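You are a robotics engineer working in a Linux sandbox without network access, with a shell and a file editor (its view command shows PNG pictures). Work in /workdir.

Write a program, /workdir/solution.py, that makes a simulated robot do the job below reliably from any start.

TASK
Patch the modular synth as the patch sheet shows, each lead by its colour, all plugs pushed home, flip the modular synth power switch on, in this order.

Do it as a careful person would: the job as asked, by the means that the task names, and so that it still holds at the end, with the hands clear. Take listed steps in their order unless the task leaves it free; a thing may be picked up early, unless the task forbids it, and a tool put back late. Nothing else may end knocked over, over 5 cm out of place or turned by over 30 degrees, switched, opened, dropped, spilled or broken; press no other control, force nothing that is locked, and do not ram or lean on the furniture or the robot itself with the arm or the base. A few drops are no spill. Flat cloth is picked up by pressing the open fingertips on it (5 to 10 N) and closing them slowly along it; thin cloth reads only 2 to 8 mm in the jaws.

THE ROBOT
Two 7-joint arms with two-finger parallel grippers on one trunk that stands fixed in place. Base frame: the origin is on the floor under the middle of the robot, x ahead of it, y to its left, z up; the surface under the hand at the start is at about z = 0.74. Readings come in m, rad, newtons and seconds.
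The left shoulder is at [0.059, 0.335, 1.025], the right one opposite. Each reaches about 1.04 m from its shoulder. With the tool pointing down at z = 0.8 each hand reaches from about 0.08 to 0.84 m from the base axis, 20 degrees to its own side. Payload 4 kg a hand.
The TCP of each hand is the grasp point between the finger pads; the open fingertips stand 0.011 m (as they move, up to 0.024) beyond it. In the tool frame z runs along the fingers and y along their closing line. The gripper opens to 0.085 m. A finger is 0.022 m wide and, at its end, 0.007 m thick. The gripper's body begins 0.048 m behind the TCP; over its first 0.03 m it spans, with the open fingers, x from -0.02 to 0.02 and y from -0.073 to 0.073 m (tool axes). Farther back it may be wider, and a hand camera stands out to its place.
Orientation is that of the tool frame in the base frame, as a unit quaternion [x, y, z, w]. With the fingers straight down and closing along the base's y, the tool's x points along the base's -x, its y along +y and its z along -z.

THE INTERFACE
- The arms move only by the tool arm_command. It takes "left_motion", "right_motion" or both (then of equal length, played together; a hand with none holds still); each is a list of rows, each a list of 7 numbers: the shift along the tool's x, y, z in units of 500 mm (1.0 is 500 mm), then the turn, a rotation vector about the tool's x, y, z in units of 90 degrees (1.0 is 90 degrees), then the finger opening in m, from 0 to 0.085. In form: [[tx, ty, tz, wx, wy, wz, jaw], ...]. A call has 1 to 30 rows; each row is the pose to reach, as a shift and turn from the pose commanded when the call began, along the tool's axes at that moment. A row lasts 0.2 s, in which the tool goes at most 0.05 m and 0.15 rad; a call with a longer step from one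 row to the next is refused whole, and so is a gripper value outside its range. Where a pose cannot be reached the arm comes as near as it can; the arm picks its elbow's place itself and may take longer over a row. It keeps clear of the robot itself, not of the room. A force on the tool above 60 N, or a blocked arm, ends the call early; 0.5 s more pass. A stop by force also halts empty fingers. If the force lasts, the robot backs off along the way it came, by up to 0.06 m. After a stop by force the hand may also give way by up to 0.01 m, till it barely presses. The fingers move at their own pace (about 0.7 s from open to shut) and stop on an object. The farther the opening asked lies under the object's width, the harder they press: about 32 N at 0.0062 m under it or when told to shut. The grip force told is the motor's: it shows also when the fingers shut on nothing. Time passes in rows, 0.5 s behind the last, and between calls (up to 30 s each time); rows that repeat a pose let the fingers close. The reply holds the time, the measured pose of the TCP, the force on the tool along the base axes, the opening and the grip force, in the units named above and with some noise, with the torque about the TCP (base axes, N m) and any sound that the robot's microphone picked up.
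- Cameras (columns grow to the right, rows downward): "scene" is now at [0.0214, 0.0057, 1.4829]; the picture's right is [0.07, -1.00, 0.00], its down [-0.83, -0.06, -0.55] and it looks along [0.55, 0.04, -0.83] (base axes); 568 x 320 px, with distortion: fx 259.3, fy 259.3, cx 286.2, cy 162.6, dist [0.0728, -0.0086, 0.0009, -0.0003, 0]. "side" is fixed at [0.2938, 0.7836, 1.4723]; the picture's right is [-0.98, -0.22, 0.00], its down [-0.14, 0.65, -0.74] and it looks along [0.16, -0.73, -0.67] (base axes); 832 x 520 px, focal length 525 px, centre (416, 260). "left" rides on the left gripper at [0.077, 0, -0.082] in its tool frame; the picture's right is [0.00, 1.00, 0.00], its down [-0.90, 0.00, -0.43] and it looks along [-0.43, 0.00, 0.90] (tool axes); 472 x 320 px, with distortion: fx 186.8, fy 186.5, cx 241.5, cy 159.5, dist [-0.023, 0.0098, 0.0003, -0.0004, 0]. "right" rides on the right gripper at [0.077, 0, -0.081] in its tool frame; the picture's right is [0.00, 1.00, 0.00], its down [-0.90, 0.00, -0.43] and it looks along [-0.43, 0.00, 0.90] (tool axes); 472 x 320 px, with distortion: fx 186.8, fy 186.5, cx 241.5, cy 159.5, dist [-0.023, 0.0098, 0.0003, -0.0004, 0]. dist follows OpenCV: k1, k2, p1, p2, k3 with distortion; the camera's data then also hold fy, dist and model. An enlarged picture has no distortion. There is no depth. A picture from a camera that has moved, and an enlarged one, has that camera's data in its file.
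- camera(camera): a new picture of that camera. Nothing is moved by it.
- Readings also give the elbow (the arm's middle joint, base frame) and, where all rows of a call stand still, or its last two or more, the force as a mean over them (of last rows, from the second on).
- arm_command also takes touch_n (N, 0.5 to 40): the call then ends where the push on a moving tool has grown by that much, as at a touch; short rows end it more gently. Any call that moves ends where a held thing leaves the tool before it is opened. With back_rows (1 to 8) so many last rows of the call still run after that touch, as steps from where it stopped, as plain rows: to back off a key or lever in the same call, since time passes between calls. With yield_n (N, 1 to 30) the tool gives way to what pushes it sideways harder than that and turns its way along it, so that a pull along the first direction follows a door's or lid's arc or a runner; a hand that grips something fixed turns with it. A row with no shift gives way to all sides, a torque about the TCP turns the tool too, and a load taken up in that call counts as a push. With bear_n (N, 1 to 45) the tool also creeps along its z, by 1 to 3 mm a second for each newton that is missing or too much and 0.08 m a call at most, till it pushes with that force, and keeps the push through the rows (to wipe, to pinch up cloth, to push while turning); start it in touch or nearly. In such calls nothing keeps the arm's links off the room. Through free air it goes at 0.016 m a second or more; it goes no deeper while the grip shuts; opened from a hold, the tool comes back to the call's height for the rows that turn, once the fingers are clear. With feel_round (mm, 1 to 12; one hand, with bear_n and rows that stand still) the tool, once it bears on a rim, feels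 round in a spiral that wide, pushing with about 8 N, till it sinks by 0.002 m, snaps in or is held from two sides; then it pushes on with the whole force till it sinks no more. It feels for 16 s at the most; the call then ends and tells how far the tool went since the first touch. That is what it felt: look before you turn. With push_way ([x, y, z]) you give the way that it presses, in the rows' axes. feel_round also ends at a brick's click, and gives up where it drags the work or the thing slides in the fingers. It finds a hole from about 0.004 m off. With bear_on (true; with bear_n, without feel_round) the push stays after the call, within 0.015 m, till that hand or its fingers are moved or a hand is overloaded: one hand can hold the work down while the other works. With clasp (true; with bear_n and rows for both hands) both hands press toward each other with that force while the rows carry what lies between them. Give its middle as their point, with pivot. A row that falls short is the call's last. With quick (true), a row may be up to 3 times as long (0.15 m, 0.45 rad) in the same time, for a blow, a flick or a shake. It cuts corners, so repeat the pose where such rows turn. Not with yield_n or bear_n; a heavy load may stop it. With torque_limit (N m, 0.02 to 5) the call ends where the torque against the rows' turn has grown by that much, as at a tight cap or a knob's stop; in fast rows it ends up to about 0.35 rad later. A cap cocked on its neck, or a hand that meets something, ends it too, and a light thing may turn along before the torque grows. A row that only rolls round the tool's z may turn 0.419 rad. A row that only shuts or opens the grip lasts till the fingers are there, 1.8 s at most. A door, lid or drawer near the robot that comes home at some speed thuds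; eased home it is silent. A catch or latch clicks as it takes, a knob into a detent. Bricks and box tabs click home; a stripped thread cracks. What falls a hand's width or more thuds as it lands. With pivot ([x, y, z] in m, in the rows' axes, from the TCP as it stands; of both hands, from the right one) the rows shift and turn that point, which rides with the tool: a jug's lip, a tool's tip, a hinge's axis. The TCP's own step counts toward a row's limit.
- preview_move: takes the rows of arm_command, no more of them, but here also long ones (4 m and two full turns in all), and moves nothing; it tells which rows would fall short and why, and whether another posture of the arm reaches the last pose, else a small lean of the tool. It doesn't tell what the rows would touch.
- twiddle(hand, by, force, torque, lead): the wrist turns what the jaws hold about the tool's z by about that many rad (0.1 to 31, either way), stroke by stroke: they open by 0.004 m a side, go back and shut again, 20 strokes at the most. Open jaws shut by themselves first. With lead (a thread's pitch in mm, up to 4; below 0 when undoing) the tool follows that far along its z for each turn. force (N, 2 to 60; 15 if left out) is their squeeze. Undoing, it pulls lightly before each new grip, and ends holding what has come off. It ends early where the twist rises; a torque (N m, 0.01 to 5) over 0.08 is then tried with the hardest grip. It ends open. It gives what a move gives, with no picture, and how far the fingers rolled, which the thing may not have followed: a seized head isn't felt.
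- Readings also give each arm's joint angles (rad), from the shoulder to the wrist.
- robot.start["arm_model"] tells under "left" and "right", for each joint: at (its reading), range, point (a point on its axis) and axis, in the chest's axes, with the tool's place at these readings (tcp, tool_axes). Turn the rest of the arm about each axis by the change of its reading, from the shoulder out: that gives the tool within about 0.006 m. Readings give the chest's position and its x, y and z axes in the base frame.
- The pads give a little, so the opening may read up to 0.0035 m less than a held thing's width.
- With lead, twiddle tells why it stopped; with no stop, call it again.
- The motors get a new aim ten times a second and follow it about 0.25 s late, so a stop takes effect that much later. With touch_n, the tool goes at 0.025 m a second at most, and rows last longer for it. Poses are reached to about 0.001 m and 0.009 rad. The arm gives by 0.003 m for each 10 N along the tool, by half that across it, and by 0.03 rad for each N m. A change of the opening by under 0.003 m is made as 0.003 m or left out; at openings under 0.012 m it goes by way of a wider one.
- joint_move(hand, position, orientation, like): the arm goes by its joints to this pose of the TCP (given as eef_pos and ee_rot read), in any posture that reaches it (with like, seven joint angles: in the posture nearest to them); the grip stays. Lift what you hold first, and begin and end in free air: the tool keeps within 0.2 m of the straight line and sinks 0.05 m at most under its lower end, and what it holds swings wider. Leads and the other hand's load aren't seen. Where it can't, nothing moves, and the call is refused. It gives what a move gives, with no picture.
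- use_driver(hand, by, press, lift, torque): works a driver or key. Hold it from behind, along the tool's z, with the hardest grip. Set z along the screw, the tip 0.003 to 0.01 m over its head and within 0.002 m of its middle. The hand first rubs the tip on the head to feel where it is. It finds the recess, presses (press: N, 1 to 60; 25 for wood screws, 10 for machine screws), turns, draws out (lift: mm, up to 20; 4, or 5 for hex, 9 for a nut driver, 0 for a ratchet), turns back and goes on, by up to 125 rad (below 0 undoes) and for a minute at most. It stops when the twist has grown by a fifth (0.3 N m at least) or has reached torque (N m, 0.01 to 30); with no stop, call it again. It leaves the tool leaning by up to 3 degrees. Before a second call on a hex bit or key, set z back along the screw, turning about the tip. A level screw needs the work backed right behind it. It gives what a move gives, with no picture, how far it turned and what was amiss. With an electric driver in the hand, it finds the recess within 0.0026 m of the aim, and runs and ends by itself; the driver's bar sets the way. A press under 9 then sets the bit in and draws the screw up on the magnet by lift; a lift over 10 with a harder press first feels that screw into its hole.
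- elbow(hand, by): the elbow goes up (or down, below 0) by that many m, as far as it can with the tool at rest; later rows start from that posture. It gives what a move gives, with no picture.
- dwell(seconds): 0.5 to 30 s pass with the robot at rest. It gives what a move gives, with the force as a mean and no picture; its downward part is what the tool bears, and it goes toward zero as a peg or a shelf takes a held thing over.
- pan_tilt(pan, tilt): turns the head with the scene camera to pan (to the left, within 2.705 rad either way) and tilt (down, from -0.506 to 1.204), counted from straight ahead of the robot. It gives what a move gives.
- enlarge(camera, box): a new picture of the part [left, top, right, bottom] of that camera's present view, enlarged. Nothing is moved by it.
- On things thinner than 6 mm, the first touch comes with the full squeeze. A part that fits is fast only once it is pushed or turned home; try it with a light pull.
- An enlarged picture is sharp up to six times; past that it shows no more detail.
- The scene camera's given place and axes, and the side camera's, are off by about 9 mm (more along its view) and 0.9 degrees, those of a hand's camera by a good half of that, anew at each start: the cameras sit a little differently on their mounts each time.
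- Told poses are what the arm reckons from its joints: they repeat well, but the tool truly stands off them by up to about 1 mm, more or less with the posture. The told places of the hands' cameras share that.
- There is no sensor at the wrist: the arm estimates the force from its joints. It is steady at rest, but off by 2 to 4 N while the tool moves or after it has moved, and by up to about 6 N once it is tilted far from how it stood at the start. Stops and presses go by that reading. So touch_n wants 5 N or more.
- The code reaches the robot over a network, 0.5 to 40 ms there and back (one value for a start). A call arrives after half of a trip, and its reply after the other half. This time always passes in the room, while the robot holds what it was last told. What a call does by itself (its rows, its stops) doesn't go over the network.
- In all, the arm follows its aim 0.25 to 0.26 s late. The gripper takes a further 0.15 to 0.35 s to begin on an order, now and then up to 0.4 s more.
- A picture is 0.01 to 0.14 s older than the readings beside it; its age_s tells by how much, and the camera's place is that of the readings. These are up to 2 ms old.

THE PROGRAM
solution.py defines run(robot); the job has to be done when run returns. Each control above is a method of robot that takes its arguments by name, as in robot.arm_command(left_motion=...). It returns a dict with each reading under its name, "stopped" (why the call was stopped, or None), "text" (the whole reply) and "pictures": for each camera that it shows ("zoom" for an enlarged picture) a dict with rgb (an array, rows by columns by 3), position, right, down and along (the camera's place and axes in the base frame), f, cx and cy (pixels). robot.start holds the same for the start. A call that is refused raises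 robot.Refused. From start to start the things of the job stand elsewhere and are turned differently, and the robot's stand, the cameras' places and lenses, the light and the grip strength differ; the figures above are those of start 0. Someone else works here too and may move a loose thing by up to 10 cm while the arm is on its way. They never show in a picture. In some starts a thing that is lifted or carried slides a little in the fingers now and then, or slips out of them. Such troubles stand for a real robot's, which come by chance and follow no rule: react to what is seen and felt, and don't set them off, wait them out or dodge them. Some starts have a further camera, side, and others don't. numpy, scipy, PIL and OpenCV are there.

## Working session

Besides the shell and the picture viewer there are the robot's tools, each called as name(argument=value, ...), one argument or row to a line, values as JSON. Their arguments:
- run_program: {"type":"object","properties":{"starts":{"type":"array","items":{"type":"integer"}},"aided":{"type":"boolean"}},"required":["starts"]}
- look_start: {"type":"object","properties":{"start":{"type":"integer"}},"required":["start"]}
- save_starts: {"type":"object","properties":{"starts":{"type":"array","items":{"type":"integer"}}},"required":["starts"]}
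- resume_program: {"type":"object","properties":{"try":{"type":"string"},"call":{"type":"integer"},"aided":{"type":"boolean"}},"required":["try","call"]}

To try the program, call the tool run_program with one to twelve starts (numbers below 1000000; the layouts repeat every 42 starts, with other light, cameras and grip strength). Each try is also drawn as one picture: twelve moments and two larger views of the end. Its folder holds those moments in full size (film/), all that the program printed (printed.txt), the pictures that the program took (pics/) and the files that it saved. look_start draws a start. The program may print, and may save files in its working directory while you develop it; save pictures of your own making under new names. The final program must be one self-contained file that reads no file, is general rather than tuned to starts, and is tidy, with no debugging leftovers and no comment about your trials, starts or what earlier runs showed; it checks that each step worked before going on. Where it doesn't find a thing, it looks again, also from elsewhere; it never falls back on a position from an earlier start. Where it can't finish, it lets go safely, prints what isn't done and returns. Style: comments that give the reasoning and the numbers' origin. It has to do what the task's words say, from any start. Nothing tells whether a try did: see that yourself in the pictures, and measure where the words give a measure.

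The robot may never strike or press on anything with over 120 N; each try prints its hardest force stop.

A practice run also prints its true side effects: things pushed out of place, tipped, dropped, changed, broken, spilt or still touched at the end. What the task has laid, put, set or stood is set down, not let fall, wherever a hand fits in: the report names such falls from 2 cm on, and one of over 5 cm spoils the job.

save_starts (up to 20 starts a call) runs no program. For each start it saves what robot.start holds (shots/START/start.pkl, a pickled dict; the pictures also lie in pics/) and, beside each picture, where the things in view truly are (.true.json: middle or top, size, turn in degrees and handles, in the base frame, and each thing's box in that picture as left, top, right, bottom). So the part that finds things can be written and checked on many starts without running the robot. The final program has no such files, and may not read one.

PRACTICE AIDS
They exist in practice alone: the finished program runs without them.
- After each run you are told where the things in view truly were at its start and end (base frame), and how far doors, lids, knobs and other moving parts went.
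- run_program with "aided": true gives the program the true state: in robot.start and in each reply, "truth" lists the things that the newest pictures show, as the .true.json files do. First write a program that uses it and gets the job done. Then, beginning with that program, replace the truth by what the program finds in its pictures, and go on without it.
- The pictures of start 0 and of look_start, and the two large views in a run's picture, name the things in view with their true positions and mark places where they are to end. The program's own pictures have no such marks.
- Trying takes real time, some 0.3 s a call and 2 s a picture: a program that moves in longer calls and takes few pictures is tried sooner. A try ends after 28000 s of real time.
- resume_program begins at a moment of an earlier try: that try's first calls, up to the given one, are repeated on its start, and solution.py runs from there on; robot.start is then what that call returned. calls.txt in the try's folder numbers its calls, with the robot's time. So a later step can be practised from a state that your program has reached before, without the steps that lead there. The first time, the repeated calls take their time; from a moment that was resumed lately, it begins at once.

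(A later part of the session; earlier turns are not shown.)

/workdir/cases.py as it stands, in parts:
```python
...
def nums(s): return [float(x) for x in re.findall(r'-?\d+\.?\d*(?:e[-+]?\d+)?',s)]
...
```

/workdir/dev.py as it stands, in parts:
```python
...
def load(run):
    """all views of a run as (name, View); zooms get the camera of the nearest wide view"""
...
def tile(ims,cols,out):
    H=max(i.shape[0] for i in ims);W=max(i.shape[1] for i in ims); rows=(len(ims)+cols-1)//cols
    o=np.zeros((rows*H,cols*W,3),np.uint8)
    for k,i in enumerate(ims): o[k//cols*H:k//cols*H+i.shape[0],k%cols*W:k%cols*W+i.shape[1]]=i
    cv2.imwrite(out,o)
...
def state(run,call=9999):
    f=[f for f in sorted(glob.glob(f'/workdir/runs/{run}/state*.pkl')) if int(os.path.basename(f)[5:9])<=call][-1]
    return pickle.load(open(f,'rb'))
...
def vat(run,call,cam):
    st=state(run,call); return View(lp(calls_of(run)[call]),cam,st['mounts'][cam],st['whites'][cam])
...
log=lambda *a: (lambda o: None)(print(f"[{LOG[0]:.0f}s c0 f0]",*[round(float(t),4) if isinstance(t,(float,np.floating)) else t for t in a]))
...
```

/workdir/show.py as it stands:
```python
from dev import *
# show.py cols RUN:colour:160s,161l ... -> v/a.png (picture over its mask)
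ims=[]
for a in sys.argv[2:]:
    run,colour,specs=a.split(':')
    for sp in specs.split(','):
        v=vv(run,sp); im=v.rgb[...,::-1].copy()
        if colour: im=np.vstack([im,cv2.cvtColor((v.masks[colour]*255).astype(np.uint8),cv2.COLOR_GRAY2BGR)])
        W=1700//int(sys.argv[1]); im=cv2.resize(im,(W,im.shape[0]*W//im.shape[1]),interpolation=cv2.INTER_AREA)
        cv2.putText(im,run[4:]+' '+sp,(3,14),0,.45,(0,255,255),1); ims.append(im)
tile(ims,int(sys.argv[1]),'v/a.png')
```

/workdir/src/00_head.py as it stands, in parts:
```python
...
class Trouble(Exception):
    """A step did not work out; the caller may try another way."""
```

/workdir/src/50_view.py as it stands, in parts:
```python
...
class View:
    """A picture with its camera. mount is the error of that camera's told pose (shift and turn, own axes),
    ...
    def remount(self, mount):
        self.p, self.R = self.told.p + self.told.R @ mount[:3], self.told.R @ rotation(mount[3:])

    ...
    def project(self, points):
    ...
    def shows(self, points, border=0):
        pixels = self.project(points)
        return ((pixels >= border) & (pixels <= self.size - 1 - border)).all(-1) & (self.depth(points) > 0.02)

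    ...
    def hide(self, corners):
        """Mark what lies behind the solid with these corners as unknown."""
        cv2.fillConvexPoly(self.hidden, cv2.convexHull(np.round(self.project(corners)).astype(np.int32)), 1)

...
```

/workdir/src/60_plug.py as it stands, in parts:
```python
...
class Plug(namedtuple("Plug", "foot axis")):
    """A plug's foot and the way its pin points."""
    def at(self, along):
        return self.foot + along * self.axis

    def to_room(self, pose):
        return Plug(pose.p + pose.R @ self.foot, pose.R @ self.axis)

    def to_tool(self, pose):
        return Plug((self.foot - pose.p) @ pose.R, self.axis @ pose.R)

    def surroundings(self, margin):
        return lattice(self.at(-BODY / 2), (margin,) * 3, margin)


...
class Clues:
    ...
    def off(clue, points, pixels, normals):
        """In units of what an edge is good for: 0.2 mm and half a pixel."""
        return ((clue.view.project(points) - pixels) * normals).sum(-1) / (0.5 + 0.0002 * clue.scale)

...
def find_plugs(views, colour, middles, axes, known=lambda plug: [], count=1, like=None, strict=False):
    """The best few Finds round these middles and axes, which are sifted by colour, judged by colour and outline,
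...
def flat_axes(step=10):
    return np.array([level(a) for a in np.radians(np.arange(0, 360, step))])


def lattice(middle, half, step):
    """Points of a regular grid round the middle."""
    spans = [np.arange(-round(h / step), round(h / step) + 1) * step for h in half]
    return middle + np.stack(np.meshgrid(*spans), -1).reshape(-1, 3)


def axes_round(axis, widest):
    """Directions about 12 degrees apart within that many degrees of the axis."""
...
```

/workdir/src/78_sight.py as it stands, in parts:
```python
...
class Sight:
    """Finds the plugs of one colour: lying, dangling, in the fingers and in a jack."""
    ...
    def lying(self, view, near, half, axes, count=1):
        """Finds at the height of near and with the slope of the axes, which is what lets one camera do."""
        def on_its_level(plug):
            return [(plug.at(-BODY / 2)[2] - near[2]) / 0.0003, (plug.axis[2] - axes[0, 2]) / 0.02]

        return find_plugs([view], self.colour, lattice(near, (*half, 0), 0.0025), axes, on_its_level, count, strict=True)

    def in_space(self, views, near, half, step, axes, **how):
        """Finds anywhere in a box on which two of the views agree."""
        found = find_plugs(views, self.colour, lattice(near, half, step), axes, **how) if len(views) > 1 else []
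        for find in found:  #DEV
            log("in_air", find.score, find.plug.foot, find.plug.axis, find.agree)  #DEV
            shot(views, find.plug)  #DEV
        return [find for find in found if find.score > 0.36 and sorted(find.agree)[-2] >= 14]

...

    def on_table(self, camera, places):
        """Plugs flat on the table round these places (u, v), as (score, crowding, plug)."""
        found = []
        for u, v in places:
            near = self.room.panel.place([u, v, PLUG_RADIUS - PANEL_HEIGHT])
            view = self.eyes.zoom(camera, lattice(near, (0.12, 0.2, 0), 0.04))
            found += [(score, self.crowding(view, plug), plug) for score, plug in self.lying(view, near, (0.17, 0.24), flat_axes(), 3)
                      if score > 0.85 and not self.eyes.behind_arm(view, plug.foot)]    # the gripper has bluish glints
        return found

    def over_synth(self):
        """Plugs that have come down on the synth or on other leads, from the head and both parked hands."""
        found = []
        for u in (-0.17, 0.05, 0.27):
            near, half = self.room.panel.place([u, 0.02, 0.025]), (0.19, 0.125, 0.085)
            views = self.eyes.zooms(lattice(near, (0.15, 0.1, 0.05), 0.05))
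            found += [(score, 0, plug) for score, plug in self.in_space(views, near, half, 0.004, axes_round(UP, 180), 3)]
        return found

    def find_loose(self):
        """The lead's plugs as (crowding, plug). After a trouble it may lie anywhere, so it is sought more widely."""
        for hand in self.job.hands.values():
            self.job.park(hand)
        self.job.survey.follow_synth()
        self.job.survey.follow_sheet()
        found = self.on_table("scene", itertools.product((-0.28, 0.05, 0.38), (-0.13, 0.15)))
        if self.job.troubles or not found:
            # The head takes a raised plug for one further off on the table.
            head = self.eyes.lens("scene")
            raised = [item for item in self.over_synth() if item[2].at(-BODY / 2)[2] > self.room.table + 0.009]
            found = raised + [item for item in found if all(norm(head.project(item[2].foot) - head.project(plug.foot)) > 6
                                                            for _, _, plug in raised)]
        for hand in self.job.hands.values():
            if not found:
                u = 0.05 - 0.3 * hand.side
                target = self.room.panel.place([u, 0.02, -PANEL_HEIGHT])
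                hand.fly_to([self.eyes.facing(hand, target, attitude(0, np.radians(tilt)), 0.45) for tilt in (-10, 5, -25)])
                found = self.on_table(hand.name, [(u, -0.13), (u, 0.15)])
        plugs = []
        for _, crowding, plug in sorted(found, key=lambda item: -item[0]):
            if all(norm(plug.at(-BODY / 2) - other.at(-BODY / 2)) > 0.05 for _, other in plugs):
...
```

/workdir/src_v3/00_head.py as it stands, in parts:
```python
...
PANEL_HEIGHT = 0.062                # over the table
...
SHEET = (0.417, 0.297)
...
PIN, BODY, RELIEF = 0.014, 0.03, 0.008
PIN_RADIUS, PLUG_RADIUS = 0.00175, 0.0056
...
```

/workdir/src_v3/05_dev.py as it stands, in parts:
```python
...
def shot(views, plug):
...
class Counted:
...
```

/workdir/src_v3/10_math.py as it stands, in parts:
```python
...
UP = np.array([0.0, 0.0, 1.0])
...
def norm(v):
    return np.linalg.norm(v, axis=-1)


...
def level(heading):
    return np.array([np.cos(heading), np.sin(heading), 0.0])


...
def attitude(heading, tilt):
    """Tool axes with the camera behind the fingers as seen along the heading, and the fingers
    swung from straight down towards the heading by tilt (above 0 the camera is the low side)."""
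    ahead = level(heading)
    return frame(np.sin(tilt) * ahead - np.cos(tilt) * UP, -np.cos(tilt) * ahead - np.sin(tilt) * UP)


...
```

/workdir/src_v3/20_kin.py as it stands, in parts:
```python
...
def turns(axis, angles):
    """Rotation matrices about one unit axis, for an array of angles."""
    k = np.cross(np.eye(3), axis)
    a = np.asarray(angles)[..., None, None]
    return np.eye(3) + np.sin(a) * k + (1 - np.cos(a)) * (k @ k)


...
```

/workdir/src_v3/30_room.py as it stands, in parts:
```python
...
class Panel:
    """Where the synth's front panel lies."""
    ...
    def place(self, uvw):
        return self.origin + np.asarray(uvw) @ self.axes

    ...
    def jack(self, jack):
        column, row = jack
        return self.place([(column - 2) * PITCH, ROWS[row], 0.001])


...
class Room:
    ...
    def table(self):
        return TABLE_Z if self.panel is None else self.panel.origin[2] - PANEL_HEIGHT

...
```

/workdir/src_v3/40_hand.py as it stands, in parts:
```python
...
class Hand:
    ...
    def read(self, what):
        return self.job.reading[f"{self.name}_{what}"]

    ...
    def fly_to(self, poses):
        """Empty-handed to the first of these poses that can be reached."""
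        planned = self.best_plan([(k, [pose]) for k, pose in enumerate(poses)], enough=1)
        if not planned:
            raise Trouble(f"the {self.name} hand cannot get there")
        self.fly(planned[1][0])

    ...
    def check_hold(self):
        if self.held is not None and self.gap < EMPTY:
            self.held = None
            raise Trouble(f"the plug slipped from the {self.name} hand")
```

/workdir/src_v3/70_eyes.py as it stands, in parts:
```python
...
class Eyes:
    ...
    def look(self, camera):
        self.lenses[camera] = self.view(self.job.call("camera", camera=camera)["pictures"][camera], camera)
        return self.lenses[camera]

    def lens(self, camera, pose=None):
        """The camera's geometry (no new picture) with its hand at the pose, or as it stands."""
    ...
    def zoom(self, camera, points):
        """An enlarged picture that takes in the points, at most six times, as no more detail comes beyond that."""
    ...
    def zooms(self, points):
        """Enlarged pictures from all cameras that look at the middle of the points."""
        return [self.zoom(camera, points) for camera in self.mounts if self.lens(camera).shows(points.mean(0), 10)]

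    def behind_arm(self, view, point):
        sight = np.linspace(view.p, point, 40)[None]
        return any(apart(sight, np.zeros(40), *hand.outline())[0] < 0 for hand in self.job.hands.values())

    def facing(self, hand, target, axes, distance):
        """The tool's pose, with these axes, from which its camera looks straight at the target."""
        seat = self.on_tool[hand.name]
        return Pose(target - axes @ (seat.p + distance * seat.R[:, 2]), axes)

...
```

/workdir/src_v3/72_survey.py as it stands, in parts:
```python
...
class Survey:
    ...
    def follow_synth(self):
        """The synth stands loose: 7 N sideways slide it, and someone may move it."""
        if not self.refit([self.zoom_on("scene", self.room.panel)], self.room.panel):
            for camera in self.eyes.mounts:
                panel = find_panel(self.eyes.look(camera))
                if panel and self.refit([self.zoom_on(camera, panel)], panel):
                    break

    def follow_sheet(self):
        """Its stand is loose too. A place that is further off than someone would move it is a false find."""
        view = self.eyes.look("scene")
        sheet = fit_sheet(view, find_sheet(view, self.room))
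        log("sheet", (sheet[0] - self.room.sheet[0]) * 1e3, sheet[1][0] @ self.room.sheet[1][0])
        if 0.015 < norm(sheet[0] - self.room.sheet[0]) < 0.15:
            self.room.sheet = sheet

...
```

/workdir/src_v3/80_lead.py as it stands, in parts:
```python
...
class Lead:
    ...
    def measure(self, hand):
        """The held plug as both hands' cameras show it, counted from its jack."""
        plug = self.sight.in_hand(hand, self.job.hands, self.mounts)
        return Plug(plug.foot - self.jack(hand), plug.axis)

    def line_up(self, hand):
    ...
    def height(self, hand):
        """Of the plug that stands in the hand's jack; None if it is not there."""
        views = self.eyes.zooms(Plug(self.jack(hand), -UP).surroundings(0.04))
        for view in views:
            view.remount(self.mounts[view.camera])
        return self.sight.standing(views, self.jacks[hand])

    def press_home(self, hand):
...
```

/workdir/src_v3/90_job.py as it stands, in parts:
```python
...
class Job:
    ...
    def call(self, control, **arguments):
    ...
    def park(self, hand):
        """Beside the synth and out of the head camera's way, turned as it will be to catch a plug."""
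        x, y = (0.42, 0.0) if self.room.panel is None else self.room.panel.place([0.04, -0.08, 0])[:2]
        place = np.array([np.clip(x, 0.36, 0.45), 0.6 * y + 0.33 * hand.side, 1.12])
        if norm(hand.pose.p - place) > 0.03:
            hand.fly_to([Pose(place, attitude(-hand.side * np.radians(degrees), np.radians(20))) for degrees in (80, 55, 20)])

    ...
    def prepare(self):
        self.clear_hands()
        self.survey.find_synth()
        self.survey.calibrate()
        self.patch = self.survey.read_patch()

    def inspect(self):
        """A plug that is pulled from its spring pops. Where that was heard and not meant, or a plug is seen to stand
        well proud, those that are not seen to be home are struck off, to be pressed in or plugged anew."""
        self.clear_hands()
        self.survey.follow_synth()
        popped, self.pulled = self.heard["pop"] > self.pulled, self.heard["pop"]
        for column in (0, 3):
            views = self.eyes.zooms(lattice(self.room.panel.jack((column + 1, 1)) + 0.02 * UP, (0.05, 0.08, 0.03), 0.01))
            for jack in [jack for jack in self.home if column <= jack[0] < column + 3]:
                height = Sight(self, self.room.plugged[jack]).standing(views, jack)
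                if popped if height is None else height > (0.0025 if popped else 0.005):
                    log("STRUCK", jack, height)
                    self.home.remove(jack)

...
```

```bash
cd /workdir && export OMP_NUM_THREADS=1 && python - <<'EOF'
s=open('src/78_sight.py').read()
a=s.index("    def on_table(")
s=s[:a]+'''    def on_table(self, camera, places):
        """Plugs flat on the table round these places (u, v), as (score, crowding, plug). A clear view gives
        a plug over 0.6; cables, wooden blocks and the sheet's drawing come to 0.5."""
        found = []
        for u, v in places:
            near = self.room.panel.place([u, v, PLUG_RADIUS - PANEL_HEIGHT])
            view = self.eyes.zoom(camera, lattice(near, (0.12, 0.2, 0), 0.04))
            found += [(score, self.crowding(view, plug), plug) for score, plug, agree in self.lying(view, near, (0.17, 0.24), flat_axes(), 3)
                      if score > 0.57 and agree[0] >= 20 and not self.eyes.behind_arm(view, plug.foot)]     # the gripper has bluish glints
        return found

    def over_synth(self):
        """Plugs that have come down on the synth or on other leads, from the head and both parked hands."""
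        found = []
        for u in (-0.17, 0.05, 0.27):
            near, half = self.room.panel.place([u, 0.02, 0.025]), (0.19, 0.125, 0.085)
            views = self.eyes.zooms(lattice(near, (0.15, 0.1, 0.05), 0.05))
            found += [(score, 0, plug) for score, plug, _ in self.in_space(views, near, half, 0.004, axes_round(UP, 180), count=3, strict=True)
                      if score > 0.5]
        return found

    def find_loose(self):
        """The lead's plugs as (crowding, plug). After a trouble it may lie anywhere, so it is sought more widely."""
        for hand in self.job.hands.values():
            self.job.park(hand)
        self.job.survey.follow_synth()
        self.job.survey.follow_sheet()
        found = self.on_table("scene", itertools.product((-0.28, 0.05, 0.38), (-0.13, 0.15)))
        if self.job.troubles or not found:
            # The head takes a raised plug for one further off on the table.
            head = self.eyes.lens("scene")
            raised = [item for item in self.over_synth() if item[2].at(-BODY / 2)[2] > self.room.table + 0.009]
            found = raised + [item for item in found if all(norm(head.project(item[2].foot) - head.project(plug.foot)) > 6
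                                                            for _, _, plug in raised)]
        for hand in self.job.hands.values():
            if not found:
                u = 0.05 - 0.3 * hand.side
                target = self.room.panel.place([u, 0.02, -PANEL_HEIGHT])
                hand.fly_to([self.eyes.facing(hand, target, attitude(0, np.radians(tilt)), 0.45) for tilt in (-10, 5, -25)])
                found = self.on_table(hand.name, [(u, -0.13), (u, 0.15)])
        plugs = []
        for _, crowding, plug in sorted(found, key=lambda item: -item[0]):
            if all(norm(plug.at(-BODY / 2) - other.at(-BODY / 2)) > 0.05 for _, other in plugs):
                plugs.append((crowding, plug))
        log("loose", [(round(float(s), 2), round(float(c), 2), p.foot) for s, c, p in found])
        if not plugs:
            raise Trouble("the lead is not to be seen")
        return plugs[:2]

    def look_again(self, hand, plug):
        """The lying plug, as the hand's own camera sees it."""
        axes = turns(UP, np.radians(np.arange(-15, 16, 5))) @ plug.axis
        found = self.lying(self.eyes.zoom(hand.name, plug.surroundings(0.05)), plug.at(-BODY / 2), (0.025, 0.025), axes)
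        log("lying", [(float(s), p.foot - plug.foot, p.axis, a) for s, p, a in found])
        if not found or found[0].score < 0.45:
            raise Trouble("the plug is not where it was")
        return found[0].plug

    def dangling(self, cameras, near, half, step):
        """The hanging plug, if it is in that box. The cable's curl may hold it level."""
        box = lattice(near, np.add(half, 0.03), 0.01)
        views = [self.eyes.zoom(camera, box) for camera in cameras if self.eyes.lens(camera).shows(near, 10)]
        found = self.in_space(views, near, half, step, axes_round(-UP, 110))
        return found[0].plug if found else None

    def settled(self, cameras, plug):
        """The dangling plug, once two looks find it in the same place."""
        near, plug = plug.at(-BODY / 2), None
        for _ in range(6):
            before, plug = plug, self.dangling(cameras, near, (0.03,) * 3, 0.003)
            if plug and before and norm(plug.foot - before.foot) < 0.0025:
                return plug
            self.job.call("dwell", seconds=0.6 if plug and not before else 2.0)
        raise Trouble("the dangling plug is not to be seen at rest")

    def in_hand(self, hand, cameras, mounts):
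        """Measure the held plug, which lies in the plane between the pads, but may have slid or turned in it.
        Tells whether it was plain to see."""
        hand.check_hold()
        pose, was = hand.pose, hand.held
        around = was.to_room(pose).surroundings(0.03)
        views = [self.eyes.zoom(camera, around) for camera in cameras if self.eyes.lens(camera).shows(around.mean(0), 10)]
        for view in views:
            view.remount(mounts[view.camera])
            aside = (view.p - pose.p) @ pose.R[:, 1]
            if abs(aside) > 0.015:      # the nearer finger hides part of it; 2 mm are added for the arm's error
                finger = itertools.product((-0.013, 0.013), np.sign(aside) * np.array([PLUG_RADIUS, 0.013]), (-0.04, 0.027))
                view.hide(pose.p + np.array(list(finger)) @ pose.R.T)

        def between_pads(plug):
            # What the views cannot tell (one camera alone sees no depth) stays as it was.
            grip = plug.to_tool(pose)
            return [grip.at(-BODY / 2)[1] / 0.0015, grip.axis[1] / 0.02, *(grip.foot - was.foot) / 0.005, *(grip.axis - was.axis) / 0.15]

        middles = lattice(np.array([0, 0, 0.022]), (0.02, 0.001, 0.02), 0.001)
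        middles = middles[(np.round(middles[:, ::2] / 0.001) % 2 == 0).all(1)]
        axes = flat_axes(5)[:, [0, 2, 1]]
        found = find_plugs(views, self.colour, pose.p + middles @ pose.R.T, axes[axes @ was.axis > 0.4] @ pose.R.T,
                           between_pads, like=was.to_room(pose))
        for score, plug, agree in found:  #DEV
            grip = plug.to_tool(pose)  #DEV
            log("in_hand", hand.name, score, grip.foot * 1e3, np.degrees(np.arctan2(grip.axis[0], grip.axis[2])), grip.axis[1], agree, hand.gap)  #DEV
            shot(views, plug)  #DEV
        plain = bool(found) and found[0].score > 0.37 and max(found[0].agree) >= 16
        if plain:
            hand.held = found[0].plug.to_tool(pose)
        return plain

    def check_grip(self, hand):
        return self.in_hand(hand, (hand.name, "scene"), self.eyes.mounts)

    def standing(self, views, jack):
        """How high this lead's plug stands in the jack, as each view has it that shows it plainly."""
        mouth = self.room.panel.jack(jack)
        middles = lattice(mouth + (BODY / 2 + 0.005) * UP, (0.001, 0.001, 0.007), 0.001)

        def upright(plug):
            return [*(plug.foot - mouth)[:2] / 0.0007, *plug.axis[:2] / 0.02]

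        found = [find for view in views for find in find_plugs([view], self.colour, middles, -UP[None], upright, like=Plug(mouth, -UP))]
        log("standing", jack, [(round(float(s), 2), a[0], round(float(p.foot[2] - mouth[2]) * 1e3, 1)) for s, p, a in found])
        return [plug.foot[2] - mouth[2] for score, plug, agree in found if score > 0.45 and agree[0] >= 20]
'''
s=s.replace('''        middles = lattice(np.array([0, 0, 0.022]), (0.02, 0.001, 0.02), 0.001)
        middles = middles[(np.round(middles[:, ::2] / 0.001) % 2 == 0).all(1)]
''','''        middles = lattice(np.array([0, 0, 0.022]), (0.02, 0.002, 0.02), (0.002, 0.001, 0.002))
''')
open('src/78_sight.py','w').write(s)
s=open('src/60_plug.py').read()
s=s.replace("spans = [np.arange(-round(h / step), round(h / step) + 1) * step for h in half]","spans = [np.arange(-round(h / s), round(h / s) + 1) * s for h, s in np.broadcast(half, step)]")
open('src/60_plug.py','w').write(s)
EOF
grep -n "standing" runs/023_start20/log.txt | head -20 | cut -c1-220
cat > t37.py <<'EOF'
from cases import *
import dev, multiprocessing as mp
class R: pass
def job(a):
    run,c,jacks=a; st=state(run,c); out=[]
    S=Sight.__new__(Sight); S.room=R(); S.room.panel=Panel(*st['panel']); dev.log=lambda *a: out.append(a)
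    views=[vat(run,c-2+k,n) for k,n in enumerate(('scene','left','right'))]
    for j in jacks:
        S.colour=[k for k,v in st['patch'].items() if j in v][0]; S.standing(views,j)
    return out
if __name__=='__main__':
    J={}
    for run in [f'023_start{s}' for s in(0,11,20,29)]:
        for l in open(f'runs/{run}/log.txt'):
            if ' standing ' in l: J.setdefault((run,int(re.search(r' c(\d+)',l)[1])),[]).append(tuple(int(x) for x in nums(l.split('standing')[1])[:2]))
    J=[(*k,v) for k,v in J.items() if len(v)>3]
    with mp.Pool(2) as Q:
        for a,o in zip(J,Q.map(job,J)):
            print(a[:2])
            for x in o: print('  ',*x[1:])
EOF
time python t37.py
```

```text
322:[822s c691 f80] standing (5, 1) None
387:[965s c814 f97] standing (3, 2) None
488:[1218s c1013 f118] standing (1, 2) [-1.782   0.5023  1.3902] [('scene', 1.2, -2), ('left', 1.2, -2), ('right', 1.2, -1)] [40, 40, 2]
489:[1218s c1013 f118] standing (1, 1) [-1.7807 -0.8291  0.8866] [('left', 1.2, -2)] [40]
490:[1218s c1013 f118] standing (2, 0) [-0.5045 -1.8262 -0.4483] [('scene', 1.05, 0), ('left', 1.03, 1), ('right', 0.84, -1)] [15, 25, 21]
491:[1218s c1013 f118] standing (0, 2) [ 1.9445  0.0082 -1.3856] [('right', 1.2, -2), ('left', 1.17, -2), ('scene', 1.03, -2)] [38, 13, 23]
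492:[1218s c1013 f118] standing (2, 2) [-0.3485 -3.0775  1.0048] [('left', 1.19, -1), ('right', 1.03, -1), ('scene', 0.65, -2)] [29, 22, 9]
493:[1218s c1013 f118] standing (1, 0) [-0.2069 -2.7122 -0.4913] [('left', 1.2, -2), ('right', 0.74, -2)] [36, 19]
494:[1218s c1016 f118] standing (4, 0) [ 0.4994 -3.452   0.5622] [('right', 0.99, -1), ('scene', 0.66, -2)] [34, 19]
495:[1218s c1016 f118] standing (3, 1) [ 0.3914 -0.5345 -1.6439] [('right', 1.02, 3), ('scene', 0.74, -1)] [30, 26]
496:[1218s c1016 f118] standing (5, 1) [-0.0367  0.3168  0.1951] [('left', 1.18, -2), ('scene', 0.92, 0), ('right', 0.75, -1)] [27, 17, 0]
497:[1218s c1016 f118] standing (4, 2) [ 2.2829 -1.3705 -1.5536] [('left', 1.2, -2), ('right', 1.13, -2), ('scene', 1.07, -1)] [4, 35, 39]
498:[1218s c1016 f118] standing (3, 0) [ 1.7742 -0.9782 15.8519] [('right', 0.8, 11)] [17]
500:[1218s c1016 f118] standing (5, 0) [ 1.8598 -1.208   0.7972] [('scene', 1.08, 0), ('right', 0.85, -1)] [32, 34]
501:[1218s c1016 f118] standing (3, 2) [ 0.6389 -1.8286  0.353 ] [('left', 1.16, -1), ('right', 0.95, -1), ('scene', 0.69, 0)] [15, 20, 22]
502:[1218s c1016 f118] standing (4, 1) [ 2.9421 -0.6911 -3.4499] [('scene', 1.14, -2), ('right', 1.07, -2)] [40, 35]
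504:[1218s c1019 f118] standing (3, 0) [ 1.8245 -1.005  15.0016] [('right', 0.8, 12)] [16]
524:[1264s c1048 f118] standing (3, 0) [-0.1935 -1.0198  0.2893] [('right', 1.11, -2), ('scene', 0.61, -1)] [35, 16]
526:[1270s c1056 f118] standing (1, 2) [-1.4707 -0.0445  1.0847] [('scene', 1.2, -2), ('left', 1.2, -2), ('right', 1.2, -2)] [39, 40, 2]
527:[1270s c1056 f118] standing (1, 1) [-1.6377 -0.3214  1.9795] [('left', 1.2, -2), ('scene', 0.85, 0)] [40, 32]
('023_start0', 907)
   (1, 2) [(0.69, 38, -2.5), (0.6, 37, -0.4), (0.72, 35, -4.1)]
   (1, 1) [(0.61, 31, -2.0), (0.76, 38, -0.9), (0.33, 24, -2.9)]
   (2, 0) [(0.69, 38, -0.8), (0.57, 28, -0.5), (0.49, 17, -4.8)]
   (0, 2) [(0.63, 37, -2.5), (0.72, 36, -1.9), (0.61, 33, -2.9)]
   (2, 2) [(0.47, 18, -1.5), (0.62, 27, -0.3), (0.62, 24, -3.7)]
   (1, 0) [(0.36, 17, 1.4), (0.73, 38, 0.6), (0.74, 37, -1.4)]
('023_start0', 910)
   (4, 0) [(0.37, 15, -2.0), (0.62, 32, -1.6), (0.36, 27, -4.4)]
   (3, 1) [(0.7, 33, -0.7), (0.45, 23, -0.1), (0.58, 34, -1.8)]
   (5, 1) [(0.7, 38, 0.4), (0.66, 25, -0.6), (0.68, 38, -3.2)]
   (4, 2) [(0.68, 38, -2.0), (0.69, 38, -3.7)]
   (3, 0) [(0.42, 25, 1.1), (0.67, 31, -1.0), (0.7, 38, -2.6)]
   (5, 0) [(0.67, 37, -0.6), (0.26, 11, 24.7), (0.62, 38, -4.3)]
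   (3, 2) [(0.63, 37, -1.7), (0.63, 26, -2.7)]
   (4, 1) [(0.65, 38, -0.7), (0.63, 32, 4.0), (0.65, 29, -4.5)]
('023_start11', 1007)
   (1, 2) [(0.71, 38, -0.6), (0.56, 36, -1.9)]
   (1, 1) [(0.48, 24, 0.4), (0.68, 28, -1.4), (0.78, 38, 1.8)]
   (2, 0) [(0.69, 37, -0.6), (0.71, 33, -1.8), (0.17, 12, -9.2)]
   (0, 2) [(0.65, 38, -0.1), (0.71, 38, -2.5)]
   (2, 2) [(0.44, 21, -1.6), (0.74, 38, -2.2)]
   (1, 0) [(0.41, 15, -1.6), (0.7, 38, -1.7), (0.54, 29, 0.7)]
('023_start11', 1010)
   (4, 0) [(0.44, 28, -0.9), (0.38, 14, 1.1), (0.73, 37, 0.3)]
   (3, 1) [(0.7, 37, -1.5), (0.73, 38, 0.7)]
   (5, 1) [(0.68, 38, -1.0), (0.71, 38, -1.0), (0.7, 38, -0.4)]
   (3, 0) [(0.55, 25, -0.1), (0.76, 38, 0.1), (0.67, 30, 0.6)]
   (4, 1) [(0.51, 19, -2.1), (0.45, 19, 3.4), (0.66, 26, -0.9)]
('023_start11', 1309)
   (1, 2) [(0.69, 38, -3.9), (0.56, 21, -1.4)]
   (1, 1) [(0.54, 27, -4.2), (0.76, 38, -1.9)]
   (2, 0) [(0.68, 36, -3.1), (0.69, 36, -1.9), (0.72, 33, 0.3)]
   (0, 2) [(0.65, 38, -3.5), (0.71, 38, -2.5)]
   (2, 2) [(0.43, 16, -3.4), (0.61, 24, -1.7)]
   (1, 0) [(0.38, 10, -3.4), (0.69, 38, -2.0), (0.74, 34, 0.2)]
('023_start11', 1312)
   (4, 0) [(0.44, 28, -2.5), (0.64, 31, -0.7), (0.42, 17, -0.0)]
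   (3, 1) [(0.45, 21, -3.0), (0.39, 15, -3.2), (0.73, 38, 1.0)]
   (5, 1) [(0.67, 38, -2.2), (0.56, 21, -0.6), (0.7, 38, 0.6)]
   (4, 2) [(0.62, 37, -4.3), (0.71, 38, 0.1)]
   (3, 0) [(0.41, 19, -1.5), (0.75, 35, -0.8), (0.71, 38, 1.7)]
   (5, 0) [(0.54, 32, -0.8), (0.52, 27, 0.1), (0.68, 37, 1.5)]
   (3, 2) [(0.61, 38, -4.4), (0.62, 34, 0.4)]
   (4, 1) [(0.56, 20, -2.6), (0.7, 38, 0.0)]
('023_start20', 1013)
   (1, 2) [(0.7, 38, -1.0), (0.78, 38, -1.0), (0.8, 38, 0.1)]
   (1, 1) [(0.53, 31, 0.9), (0.78, 38, 0.2)]
   (2, 0) [(0.5, 24, 1.1), (0.62, 33, -0.9), (0.56, 24, -0.7)]
   (0, 2) [(0.66, 37, -0.9), (0.74, 38, -1.6), (0.76, 38, -1.2)]
   (2, 2) [(0.46, 30, -0.5), (0.78, 38, -1.4), (0.62, 33, -1.9)]
   (1, 0) [(0.75, 38, -0.7), (0.38, 22, -0.3)]
('023_start20', 1016)
   (4, 0) [(0.4, 28, -0.4), (0.67, 37, -1.5)]
   (3, 1) [(0.44, 26, -0.3), (0.66, 32, -2.2)]
   (5, 1) [(0.63, 38, -0.4), (0.68, 22, -0.8), (0.7, 37, -1.3)]
   (4, 2) [(0.66, 38, 0.1), (0.74, 38, -0.5), (0.73, 37, -1.2)]
   (3, 0) [(0.46, 19, -1.5)]
   (5, 0) [(0.62, 34, 3.3), (0.64, 38, 0.2)]
   (3, 2) [(0.63, 38, -0.1), (0.74, 38, 0.7), (0.71, 38, -0.7)]
   (4, 1) [(0.66, 38, -0.5), (0.49, 20, -0.5), (0.63, 31, -2.6)]
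('023_start20', 1056)
   (1, 2) [(0.67, 37, -1.8), (0.77, 38, 0.5), (0.81, 38, -1.6)]
   (1, 1) [(0.66, 33, 0.7), (0.78, 38, 1.3)]
   (2, 0) [(0.44, 21, -0.9), (0.63, 34, -0.1), (0.42, 21, -3.0)]
   (0, 2) [(0.66, 38, -1.0), (0.75, 38, -0.6), (0.76, 38, -2.7)]
   (2, 2) [(0.48, 33, -1.4), (0.77, 38, -0.4), (0.68, 36, -2.9)]
   (1, 0) [(0.42, 17, 5.8), (0.74, 38, 0.2), (0.41, 23, -1.6)]
('023_start20', 1059)
   (4, 0) [(0.32, 17, 0.3), (0.7, 38, -1.6)]
   (3, 1) [(0.48, 27, -1.7), (0.61, 31, -2.1)]
   (5, 1) [(0.65, 38, -0.2), (0.6, 36, 0.0), (0.69, 38, -1.2)]
   (4, 2) [(0.65, 36, -0.0), (0.75, 38, -0.6), (0.73, 38, -1.4)]
   (3, 0) [(0.27, 16, 1.4), (0.1, 8, 20.1)]
   (5, 0) [(0.62, 34, 5.2), (0.64, 38, 0.1)]
   (3, 2) [(0.63, 36, 0.1), (0.74, 38, 0.6), (0.72, 38, -1.2)]
   (4, 1) [(0.64, 38, -0.4), (0.53, 24, -0.4), (0.63, 28, -2.9)]
('023_start20', 1097)
   (1, 2) [(0.67, 38, -2.0), (0.77, 38, 0.6), (0.77, 30, -1.9)]
   (1, 1) [(0.67, 33, 0.6), (0.77, 38, 1.4)]
   (2, 0) [(0.44, 20, -0.8), (0.63, 33, -0.1), (0.4, 19, -1.3)]
   (0, 2) [(0.6, 34, -1.8), (0.75, 38, -0.5), (0.75, 38, -2.1)]
   (2, 2) [(0.45, 26, -2.6), (0.77, 38, -0.3), (0.66, 35, -2.7)]
   (1, 0) [(0.45, 17, 5.5), (0.73, 38, 0.3), (0.41, 23, -1.1)]
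('023_start20', 1100)
   (4, 0) [(0.31, 20, -0.6), (0.69, 37, -1.2)]
   (3, 1) [(0.46, 28, -0.5), (0.63, 29, -2.7)]
   (5, 1) [(0.64, 38, -0.2), (0.61, 36, 0.1), (0.68, 38, -0.9)]
   (4, 2) [(0.65, 38, 0.4), (0.75, 38, -0.5), (0.71, 38, -0.6)]
   (3, 0) [(0.28, 15, 1.8), (0.44, 15, -0.4)]
   (5, 0) [(0.5, 30, 5.4), (0.63, 37, -0.7)]
   (3, 2) [(0.62, 37, -0.0), (0.74, 38, 0.7), (0.72, 38, -0.6)]
   (4, 1) [(0.65, 38, -0.2), (0.53, 22, -0.4), (0.66, 32, -2.0)]
('023_start29', 828)
   (1, 2) [(0.7, 37, -0.7), (0.68, 37, 1.6), (0.78, 38, 1.1)]
   (1, 1) [(0.52, 29, 0.1), (0.73, 38, 0.9), (0.7, 29, 1.5)]
   (2, 0) [(0.74, 38, -0.5), (0.65, 34, 0.2), (0.53, 28, -0.7)]
   (0, 2) [(0.68, 38, -0.7), (0.69, 38, -0.6), (0.54, 32, 0.0)]
   (2, 2) [(0.49, 35, -0.6), (0.71, 38, -0.0), (0.7, 34, 0.3)]
   (1, 0) [(0.51, 25, 3.6), (0.69, 38, 0.0), (0.76, 32, 1.4)]
('023_start29', 831)
   (4, 0) [(0.4, 24, -0.3), (0.46, 23, 0.8), (0.67, 37, 0.2)]
   (3, 1) [(0.41, 27, 0.0), (0.35, 22, 0.7), (0.62, 34, 1.4)]
   (5, 1) [(0.6, 38, -0.4), (0.67, 34, 0.7), (0.7, 38, 0.2)]
   (4, 2) [(0.58, 38, -0.6), (0.68, 30, 0.2), (0.71, 38, 0.8)]
   (3, 0) [(0.25, 9, 0.8), (0.51, 22, 2.4)]
   (5, 0) [(0.54, 30, 0.4), (0.64, 37, 1.1), (0.68, 37, 0.5)]
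   (3, 2) [(0.55, 37, 1.3), (0.78, 36, 1.0), (0.71, 35, 1.4)]
   (4, 1) [(0.55, 27, -0.9), (0.63, 34, 0.6), (0.77, 38, 0.4)]
real	0m13.702s
user	0m23.396s
sys	0m0.327s
```

```bash
cd /workdir && export OMP_NUM_THREADS=1; grep -n "c4[4-9][0-9] \|c5[01][0-9] " runs/023_start8/log.txt | cut -c1-200 | head -30; sed -n 455,500p runs/023_start8/calls.txt | tr '\n' ';'; ls runs/023_start8/film; cat t21.py
```

```text
202:[534s c443 f49] in_hand left 0.9079 [10.4364 -1.0428 36.5859] 43.3491 -0.0104 [25, 18] ['left'] 0.6873 0.0111
203:[534s c443 f50] height [-0.5066 -0.1533  8.9382] [-0.0133  0.0254 -0.9996]
204:[536s c444 f50] push 3.2 [0.6 1.2 3.7] 0
205:[537s c445 f50] push 4.5 [1.  1.2 5.4] 0
206:[539s c446 f50] push 5.8 [-0.3  2.9  9.8] 0
207:[540s c447 f50] push 7.7 [-1.3  2.7 11. ] 0
208:[542s c448 f50] HEARD : snap
209:[542s c448 f50] push 10.1 [-2.   3.9 12.8] 1
210:[551s c454 f50] ===== pink
211:[557s c457 f50] synth ['scene'] [-0.3537 -0.0884 -0.0137] -0.0018 0.9844
212:[557s c458 f50] sheet [-1.9171  0.4183  0.8743] 1.0
213:[557s c464 f50] loose [(1.2, 0.02, array([0.785 , 0.3   , 0.7455])), (1.13, 0.13, array([ 0.6865, -0.0512,  0.7455]))]
214:[557s c464 f50] pick left 9.7885 Plug(foot=array([0.785 , 0.3   , 0.7455]), axis=array([ 0.2137,  0.9769, -0.0006])) skew 0 pinned True [-0.3235 -0.037   0.02  ] [0.9063 0.     0.4226]
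215:[567s c468 f50] lying [(1.1250370087102055, array([-0.0015,  0.0014,  0.    ]), array([ 0.1951,  0.9808, -0.0007]))]
216:[569s c470 f50] lying [(0.9988703835755586, array([0.0005, 0.0004, 0.    ]), array([ 0.1907,  0.9816, -0.0006]))]
217:[571s c472 f50] touch [-0.0001  0.0003 -0.0013] True [ 0.1  1.3 -0.1]
218:[574s c474 f50] gap 0.0111 28.6
219:[597s c488 f50] in_hand left 0.5353 [16.2556 -0.8046 32.4035] 65.7805 -0.0122 [29, 12] ['scene'] 1.0255 0.0111
220:[597s c491 f51] in_air 0.5992 [ 0.435  -0.1201  0.9462] [-0.7494 -0.2705 -0.6044] [19, 9, 4] ['right'] 3.6779
221:[597s c491 f52] dangles [-0.0397  0.0703 -0.0111]
222:[597s c491 f52] catch right 11.6256 [0.6225 0.7826 0.    ]
223:[628s c512 f52] TROUBLE the dangling plug is not to be seen at rest
224:[630s c515 f52] synth ['scene'] [-0.0044  0.0511 -0.0153] 0.0001 0.9062
225:[635s c519 f52] in_hand left 0.5417 [16.1124 -0.5256 32.3393] 62.6681 -0.0134 [31, 7] [] 3.4473 0.0111
455 554.5 s joint_move;456 557.0 s joint_move;457 557.0 s enlarge;458 557.0 s camera;459 557.3 s enlarge;460 557.7 s enlarge;461 558.0 s enlarge;462 558.4 s enlarge;463 558.9 s enlarge;464 559.3 s enlarge;465 562.2 s arm_command;466 564.0 s joint_move;467 567.3 s joint_move;468 567.4 s enlarge;469 568.6 s arm_command;470 568.6 s enlarge;471 569.6 s arm_command;472 571.0 s arm_command;473 571.8 s arm_command;474 573.5 s arm_command;475 574.4 s arm_command;476 576.3 s joint_move;477 578.9 s joint_move;478 580.4 s joint_move;479 581.9 s joint_move;480 584.1 s joint_move;481 585.8 s joint_move;482 587.2 s joint_move;483 589.1 s joint_move;484 591.3 s joint_move;485 592.6 s joint_move;486 596.6 s dwell;487 596.6 s enlarge;488 596.6 s enlarge;489 597.3 s enlarge;490 597.3 s enlarge;491 597.4 s enlarge;492 603.8 s joint_move;493 607.7 s joint_move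;494 610.1 s arm_command;495 610.1 s enlarge;496 610.1 s enlarge;497 613.0 s dwell;498 613.1 s enlarge;499 613.1 s enlarge;500 616.0 s dwell;00_0s.png
01_84s.png
02_208s.png
03_463s.png
04_690s.png
05_1054s.png
06_1257s.png
07_1429s.png
08_1699s.png
09_1788s.png
10_1951s.png
11_2130s.png
from dev import *
ims=[]
for s in map(int,sys.argv[1:]):
    st=pickle.load(open(f'shots/{s}/start.pkl','rb'))
    cam='side' if 'side' in st['pictures'] else 'scene'
    v=View(st['pictures'][cam],cam,np.zeros(6))
    g=np.stack(np.meshgrid(np.arange(.7,-.7,-.0025),np.arange(1.05,.15,-.0025)),-1)
    P=np.stack([g[...,1],g[...,0],np.full(g.shape[:2],.745)],-1)
    im=v.sample(P)[...,::-1].copy(); cv2.putText(im,f'{s} {cam}',(5,20),0,.6,(255,255,255),2); ims.append(im)
tile(ims,3,'v/a.png')
```

```bash
cd /workdir && export OMP_NUM_THREADS=1 && cat > t38.py <<'EOF'
from dev import *
# top-down of rear area from scene + raw crop
ims=[]
for s in map(int,sys.argv[1:]):
    st=pickle.load(open(f'shots/{s}/start.pkl','rb'))
    for cam in [c for c in('scene','side') if c in st['pictures']][-1:]:
        v=View(st['pictures'][cam],cam,np.zeros(6))
        box=v.project(np.array([[x,y,z] for x in(.5,.95) for y in(-.45,.5) for z in(.74,.9)])); lo=np.maximum(box.min(0),0).astype(int); hi=np.minimum(box.max(0),v.size).astype(int)
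        im=v.rgb[lo[1]:hi[1],lo[0]:hi[0],::-1]; k=min(560/im.shape[1],520/im.shape[0]); im=cv2.resize(im,None,fx=k,fy=k,interpolation=cv2.INTER_CUBIC)
        cv2.putText(im,f'{s} {cam}',(5,20),0,.6,(255,255,255),2); ims.append(im)
tile(ims,3,'v/a.png')
EOF
python t38.py 3 8 19 23 11 38; python show.py 3 023_start8::458s,460s,462s,470l,489s,490l && cp v/a.png v/b.png; python t38.py 3 8 19 23 11 38
```

```text
(no output)
```

View /workdir/v/a.png

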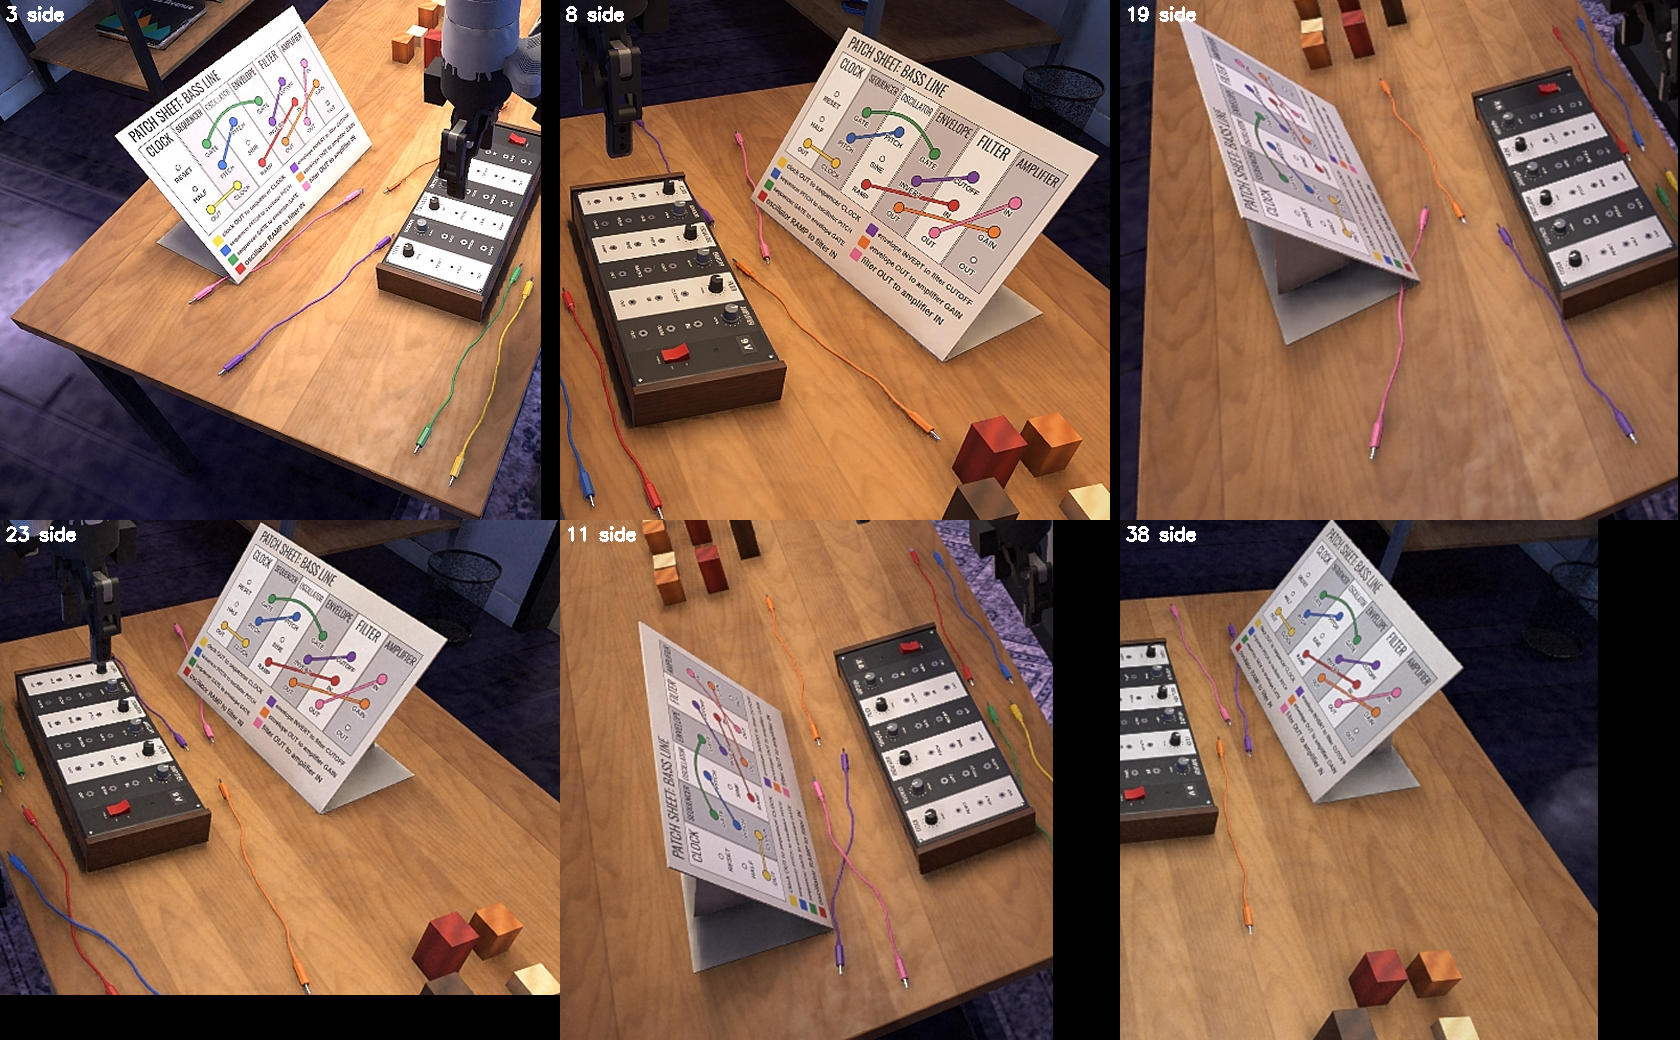

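View /workdir/v/b.png

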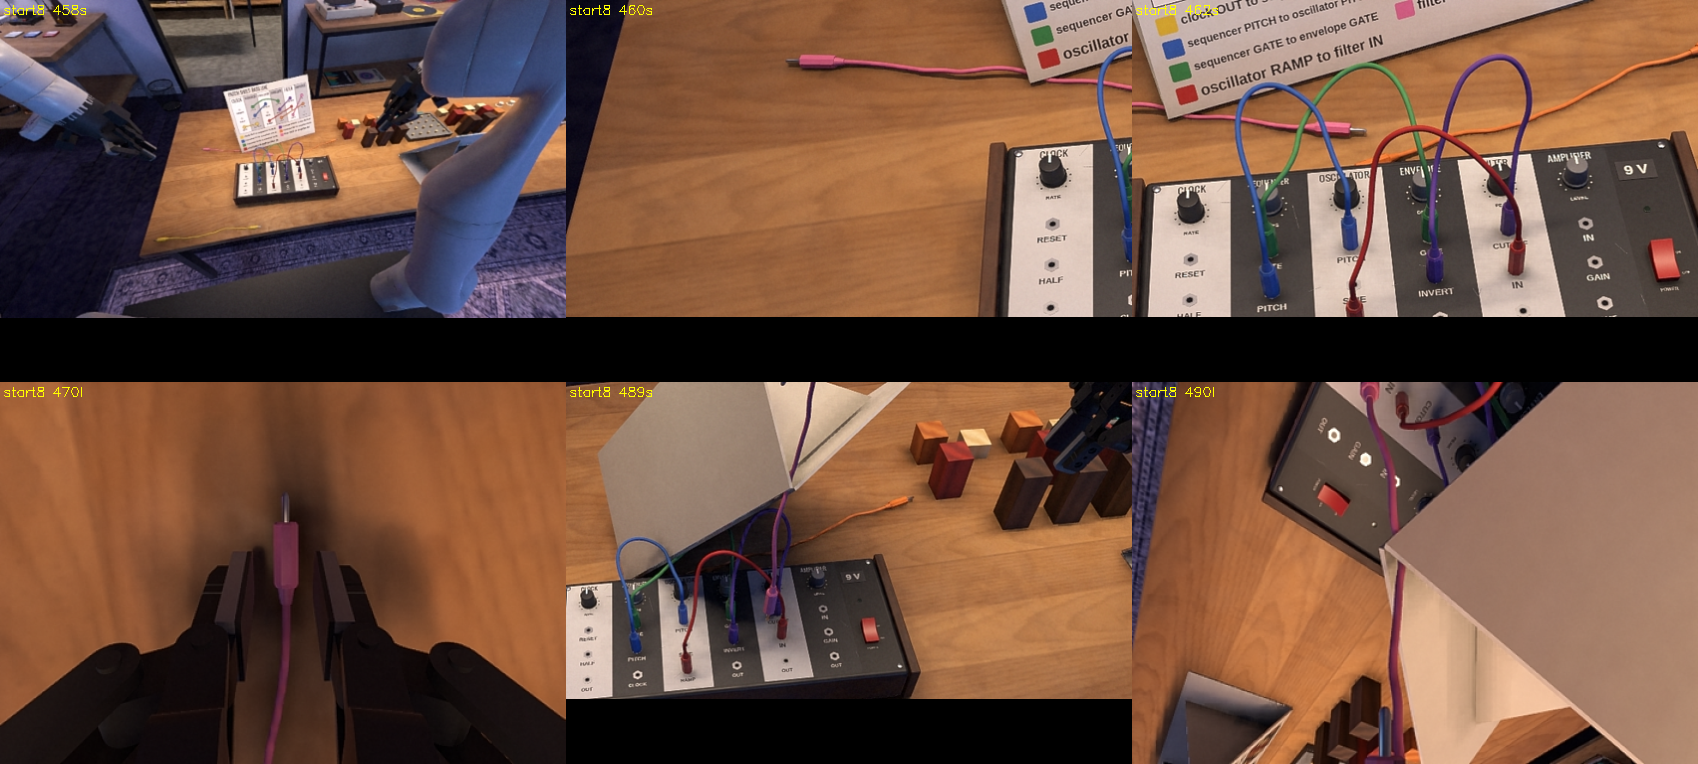

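```bash
cd /workdir && export OMP_NUM_THREADS=1 && python - <<'EOF'
s=open('src/80_lead.py').read()
s=s.replace('''        plug = self.sight.in_hand(hand, self.job.hands, self.mounts)
        return Plug(plug.foot - self.jack(hand), plug.axis)
''','''        if not self.sight.in_hand(hand, self.job.hands, self.mounts):
            raise Trouble("the held plug is not plain to see")
        plug = hand.held.to_room(hand.pose)
        return Plug(plug.foot - self.jack(hand), plug.axis)
''')
s=s.replace('''        return self.sight.standing(views, self.jacks[hand])
''','''        heights = self.sight.standing(views, self.jacks[hand])
        return np.median(heights) if heights else None
''')
open('src/80_lead.py','w').write(s)
s=open('src/90_job.py').read()
s=s.replace('''                height = Sight(self, self.room.plugged[jack]).standing(views, jack)
                if popped if height is None else height > (0.0025 if popped else 0.005):
                    log("STRUCK", jack, height)
''','''                heights = Sight(self, self.room.plugged[jack]).standing(views, jack)
                # One view's height may be 3 mm off.
                if (not heights or np.median(heights) > 0.0025) if popped else (len(heights) > 1 and min(heights) > 0.004):
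                    log("STRUCK", jack, heights)
''')
open('src/90_job.py','w').write(s)
EOF
cat build.sh resume.sh; cat > x6.py <<'EOF'
def run(robot):
    robot = Counted(robot); job = Job(robot); job.prepare()
    foot, axes = job.room.sheet; corner = foot - SHEET[0]/2*axes[0]
    log("corner", corner, axes)
    if "side" in robot.start["pictures"]:
        job.eyes.mounts["side"]=np.zeros(6); job.eyes.whites["side"]=(200,200,200); job.eyes.look("side")
        job.eyes.zoom("side", lattice(corner,(.03,)*3,.03))
    job.eyes.zoom("scene", lattice(corner,(.03,)*3,.03))
    h = job.hands["left"]
    for heading, tilt, d in ((-60,25,.2),(-20,20,.2),(-95,25,.2)):
        try:
            h.fly_to([job.eyes.facing(h, corner, attitude(np.radians(heading+k), np.radians(tilt+t)), d+e) for e in (0,.04) for t in (0,-15,15) for k in (0,15)])
            job.eyes.zoom("left", lattice(corner,(.03,)*3,.03))
        except Trouble as t: log(t)
EOF
./build.sh x6.py
```

```text
#!/bin/sh
# build.sh [extra files]: concatenates src/ (and extras) into solution.py
cd /workdir && cat src/[0-9]*.py "$@" > solution.py && python -m py_compile solution.py
#!/bin/sh
# resume.sh RUN CALL [extra.py]: builds solution.py with the state saved at that call
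cd /workdir; f=$(ls runs/$1/state$(printf %04d $2)_*.pkl | tail -1); shift; shift
./build.sh "$@"; python -c "import zlib,base64;print('STATE = '+repr(base64.b64encode(zlib.compress(open('$f','rb').read()))))" >> solution.py; echo $f
```

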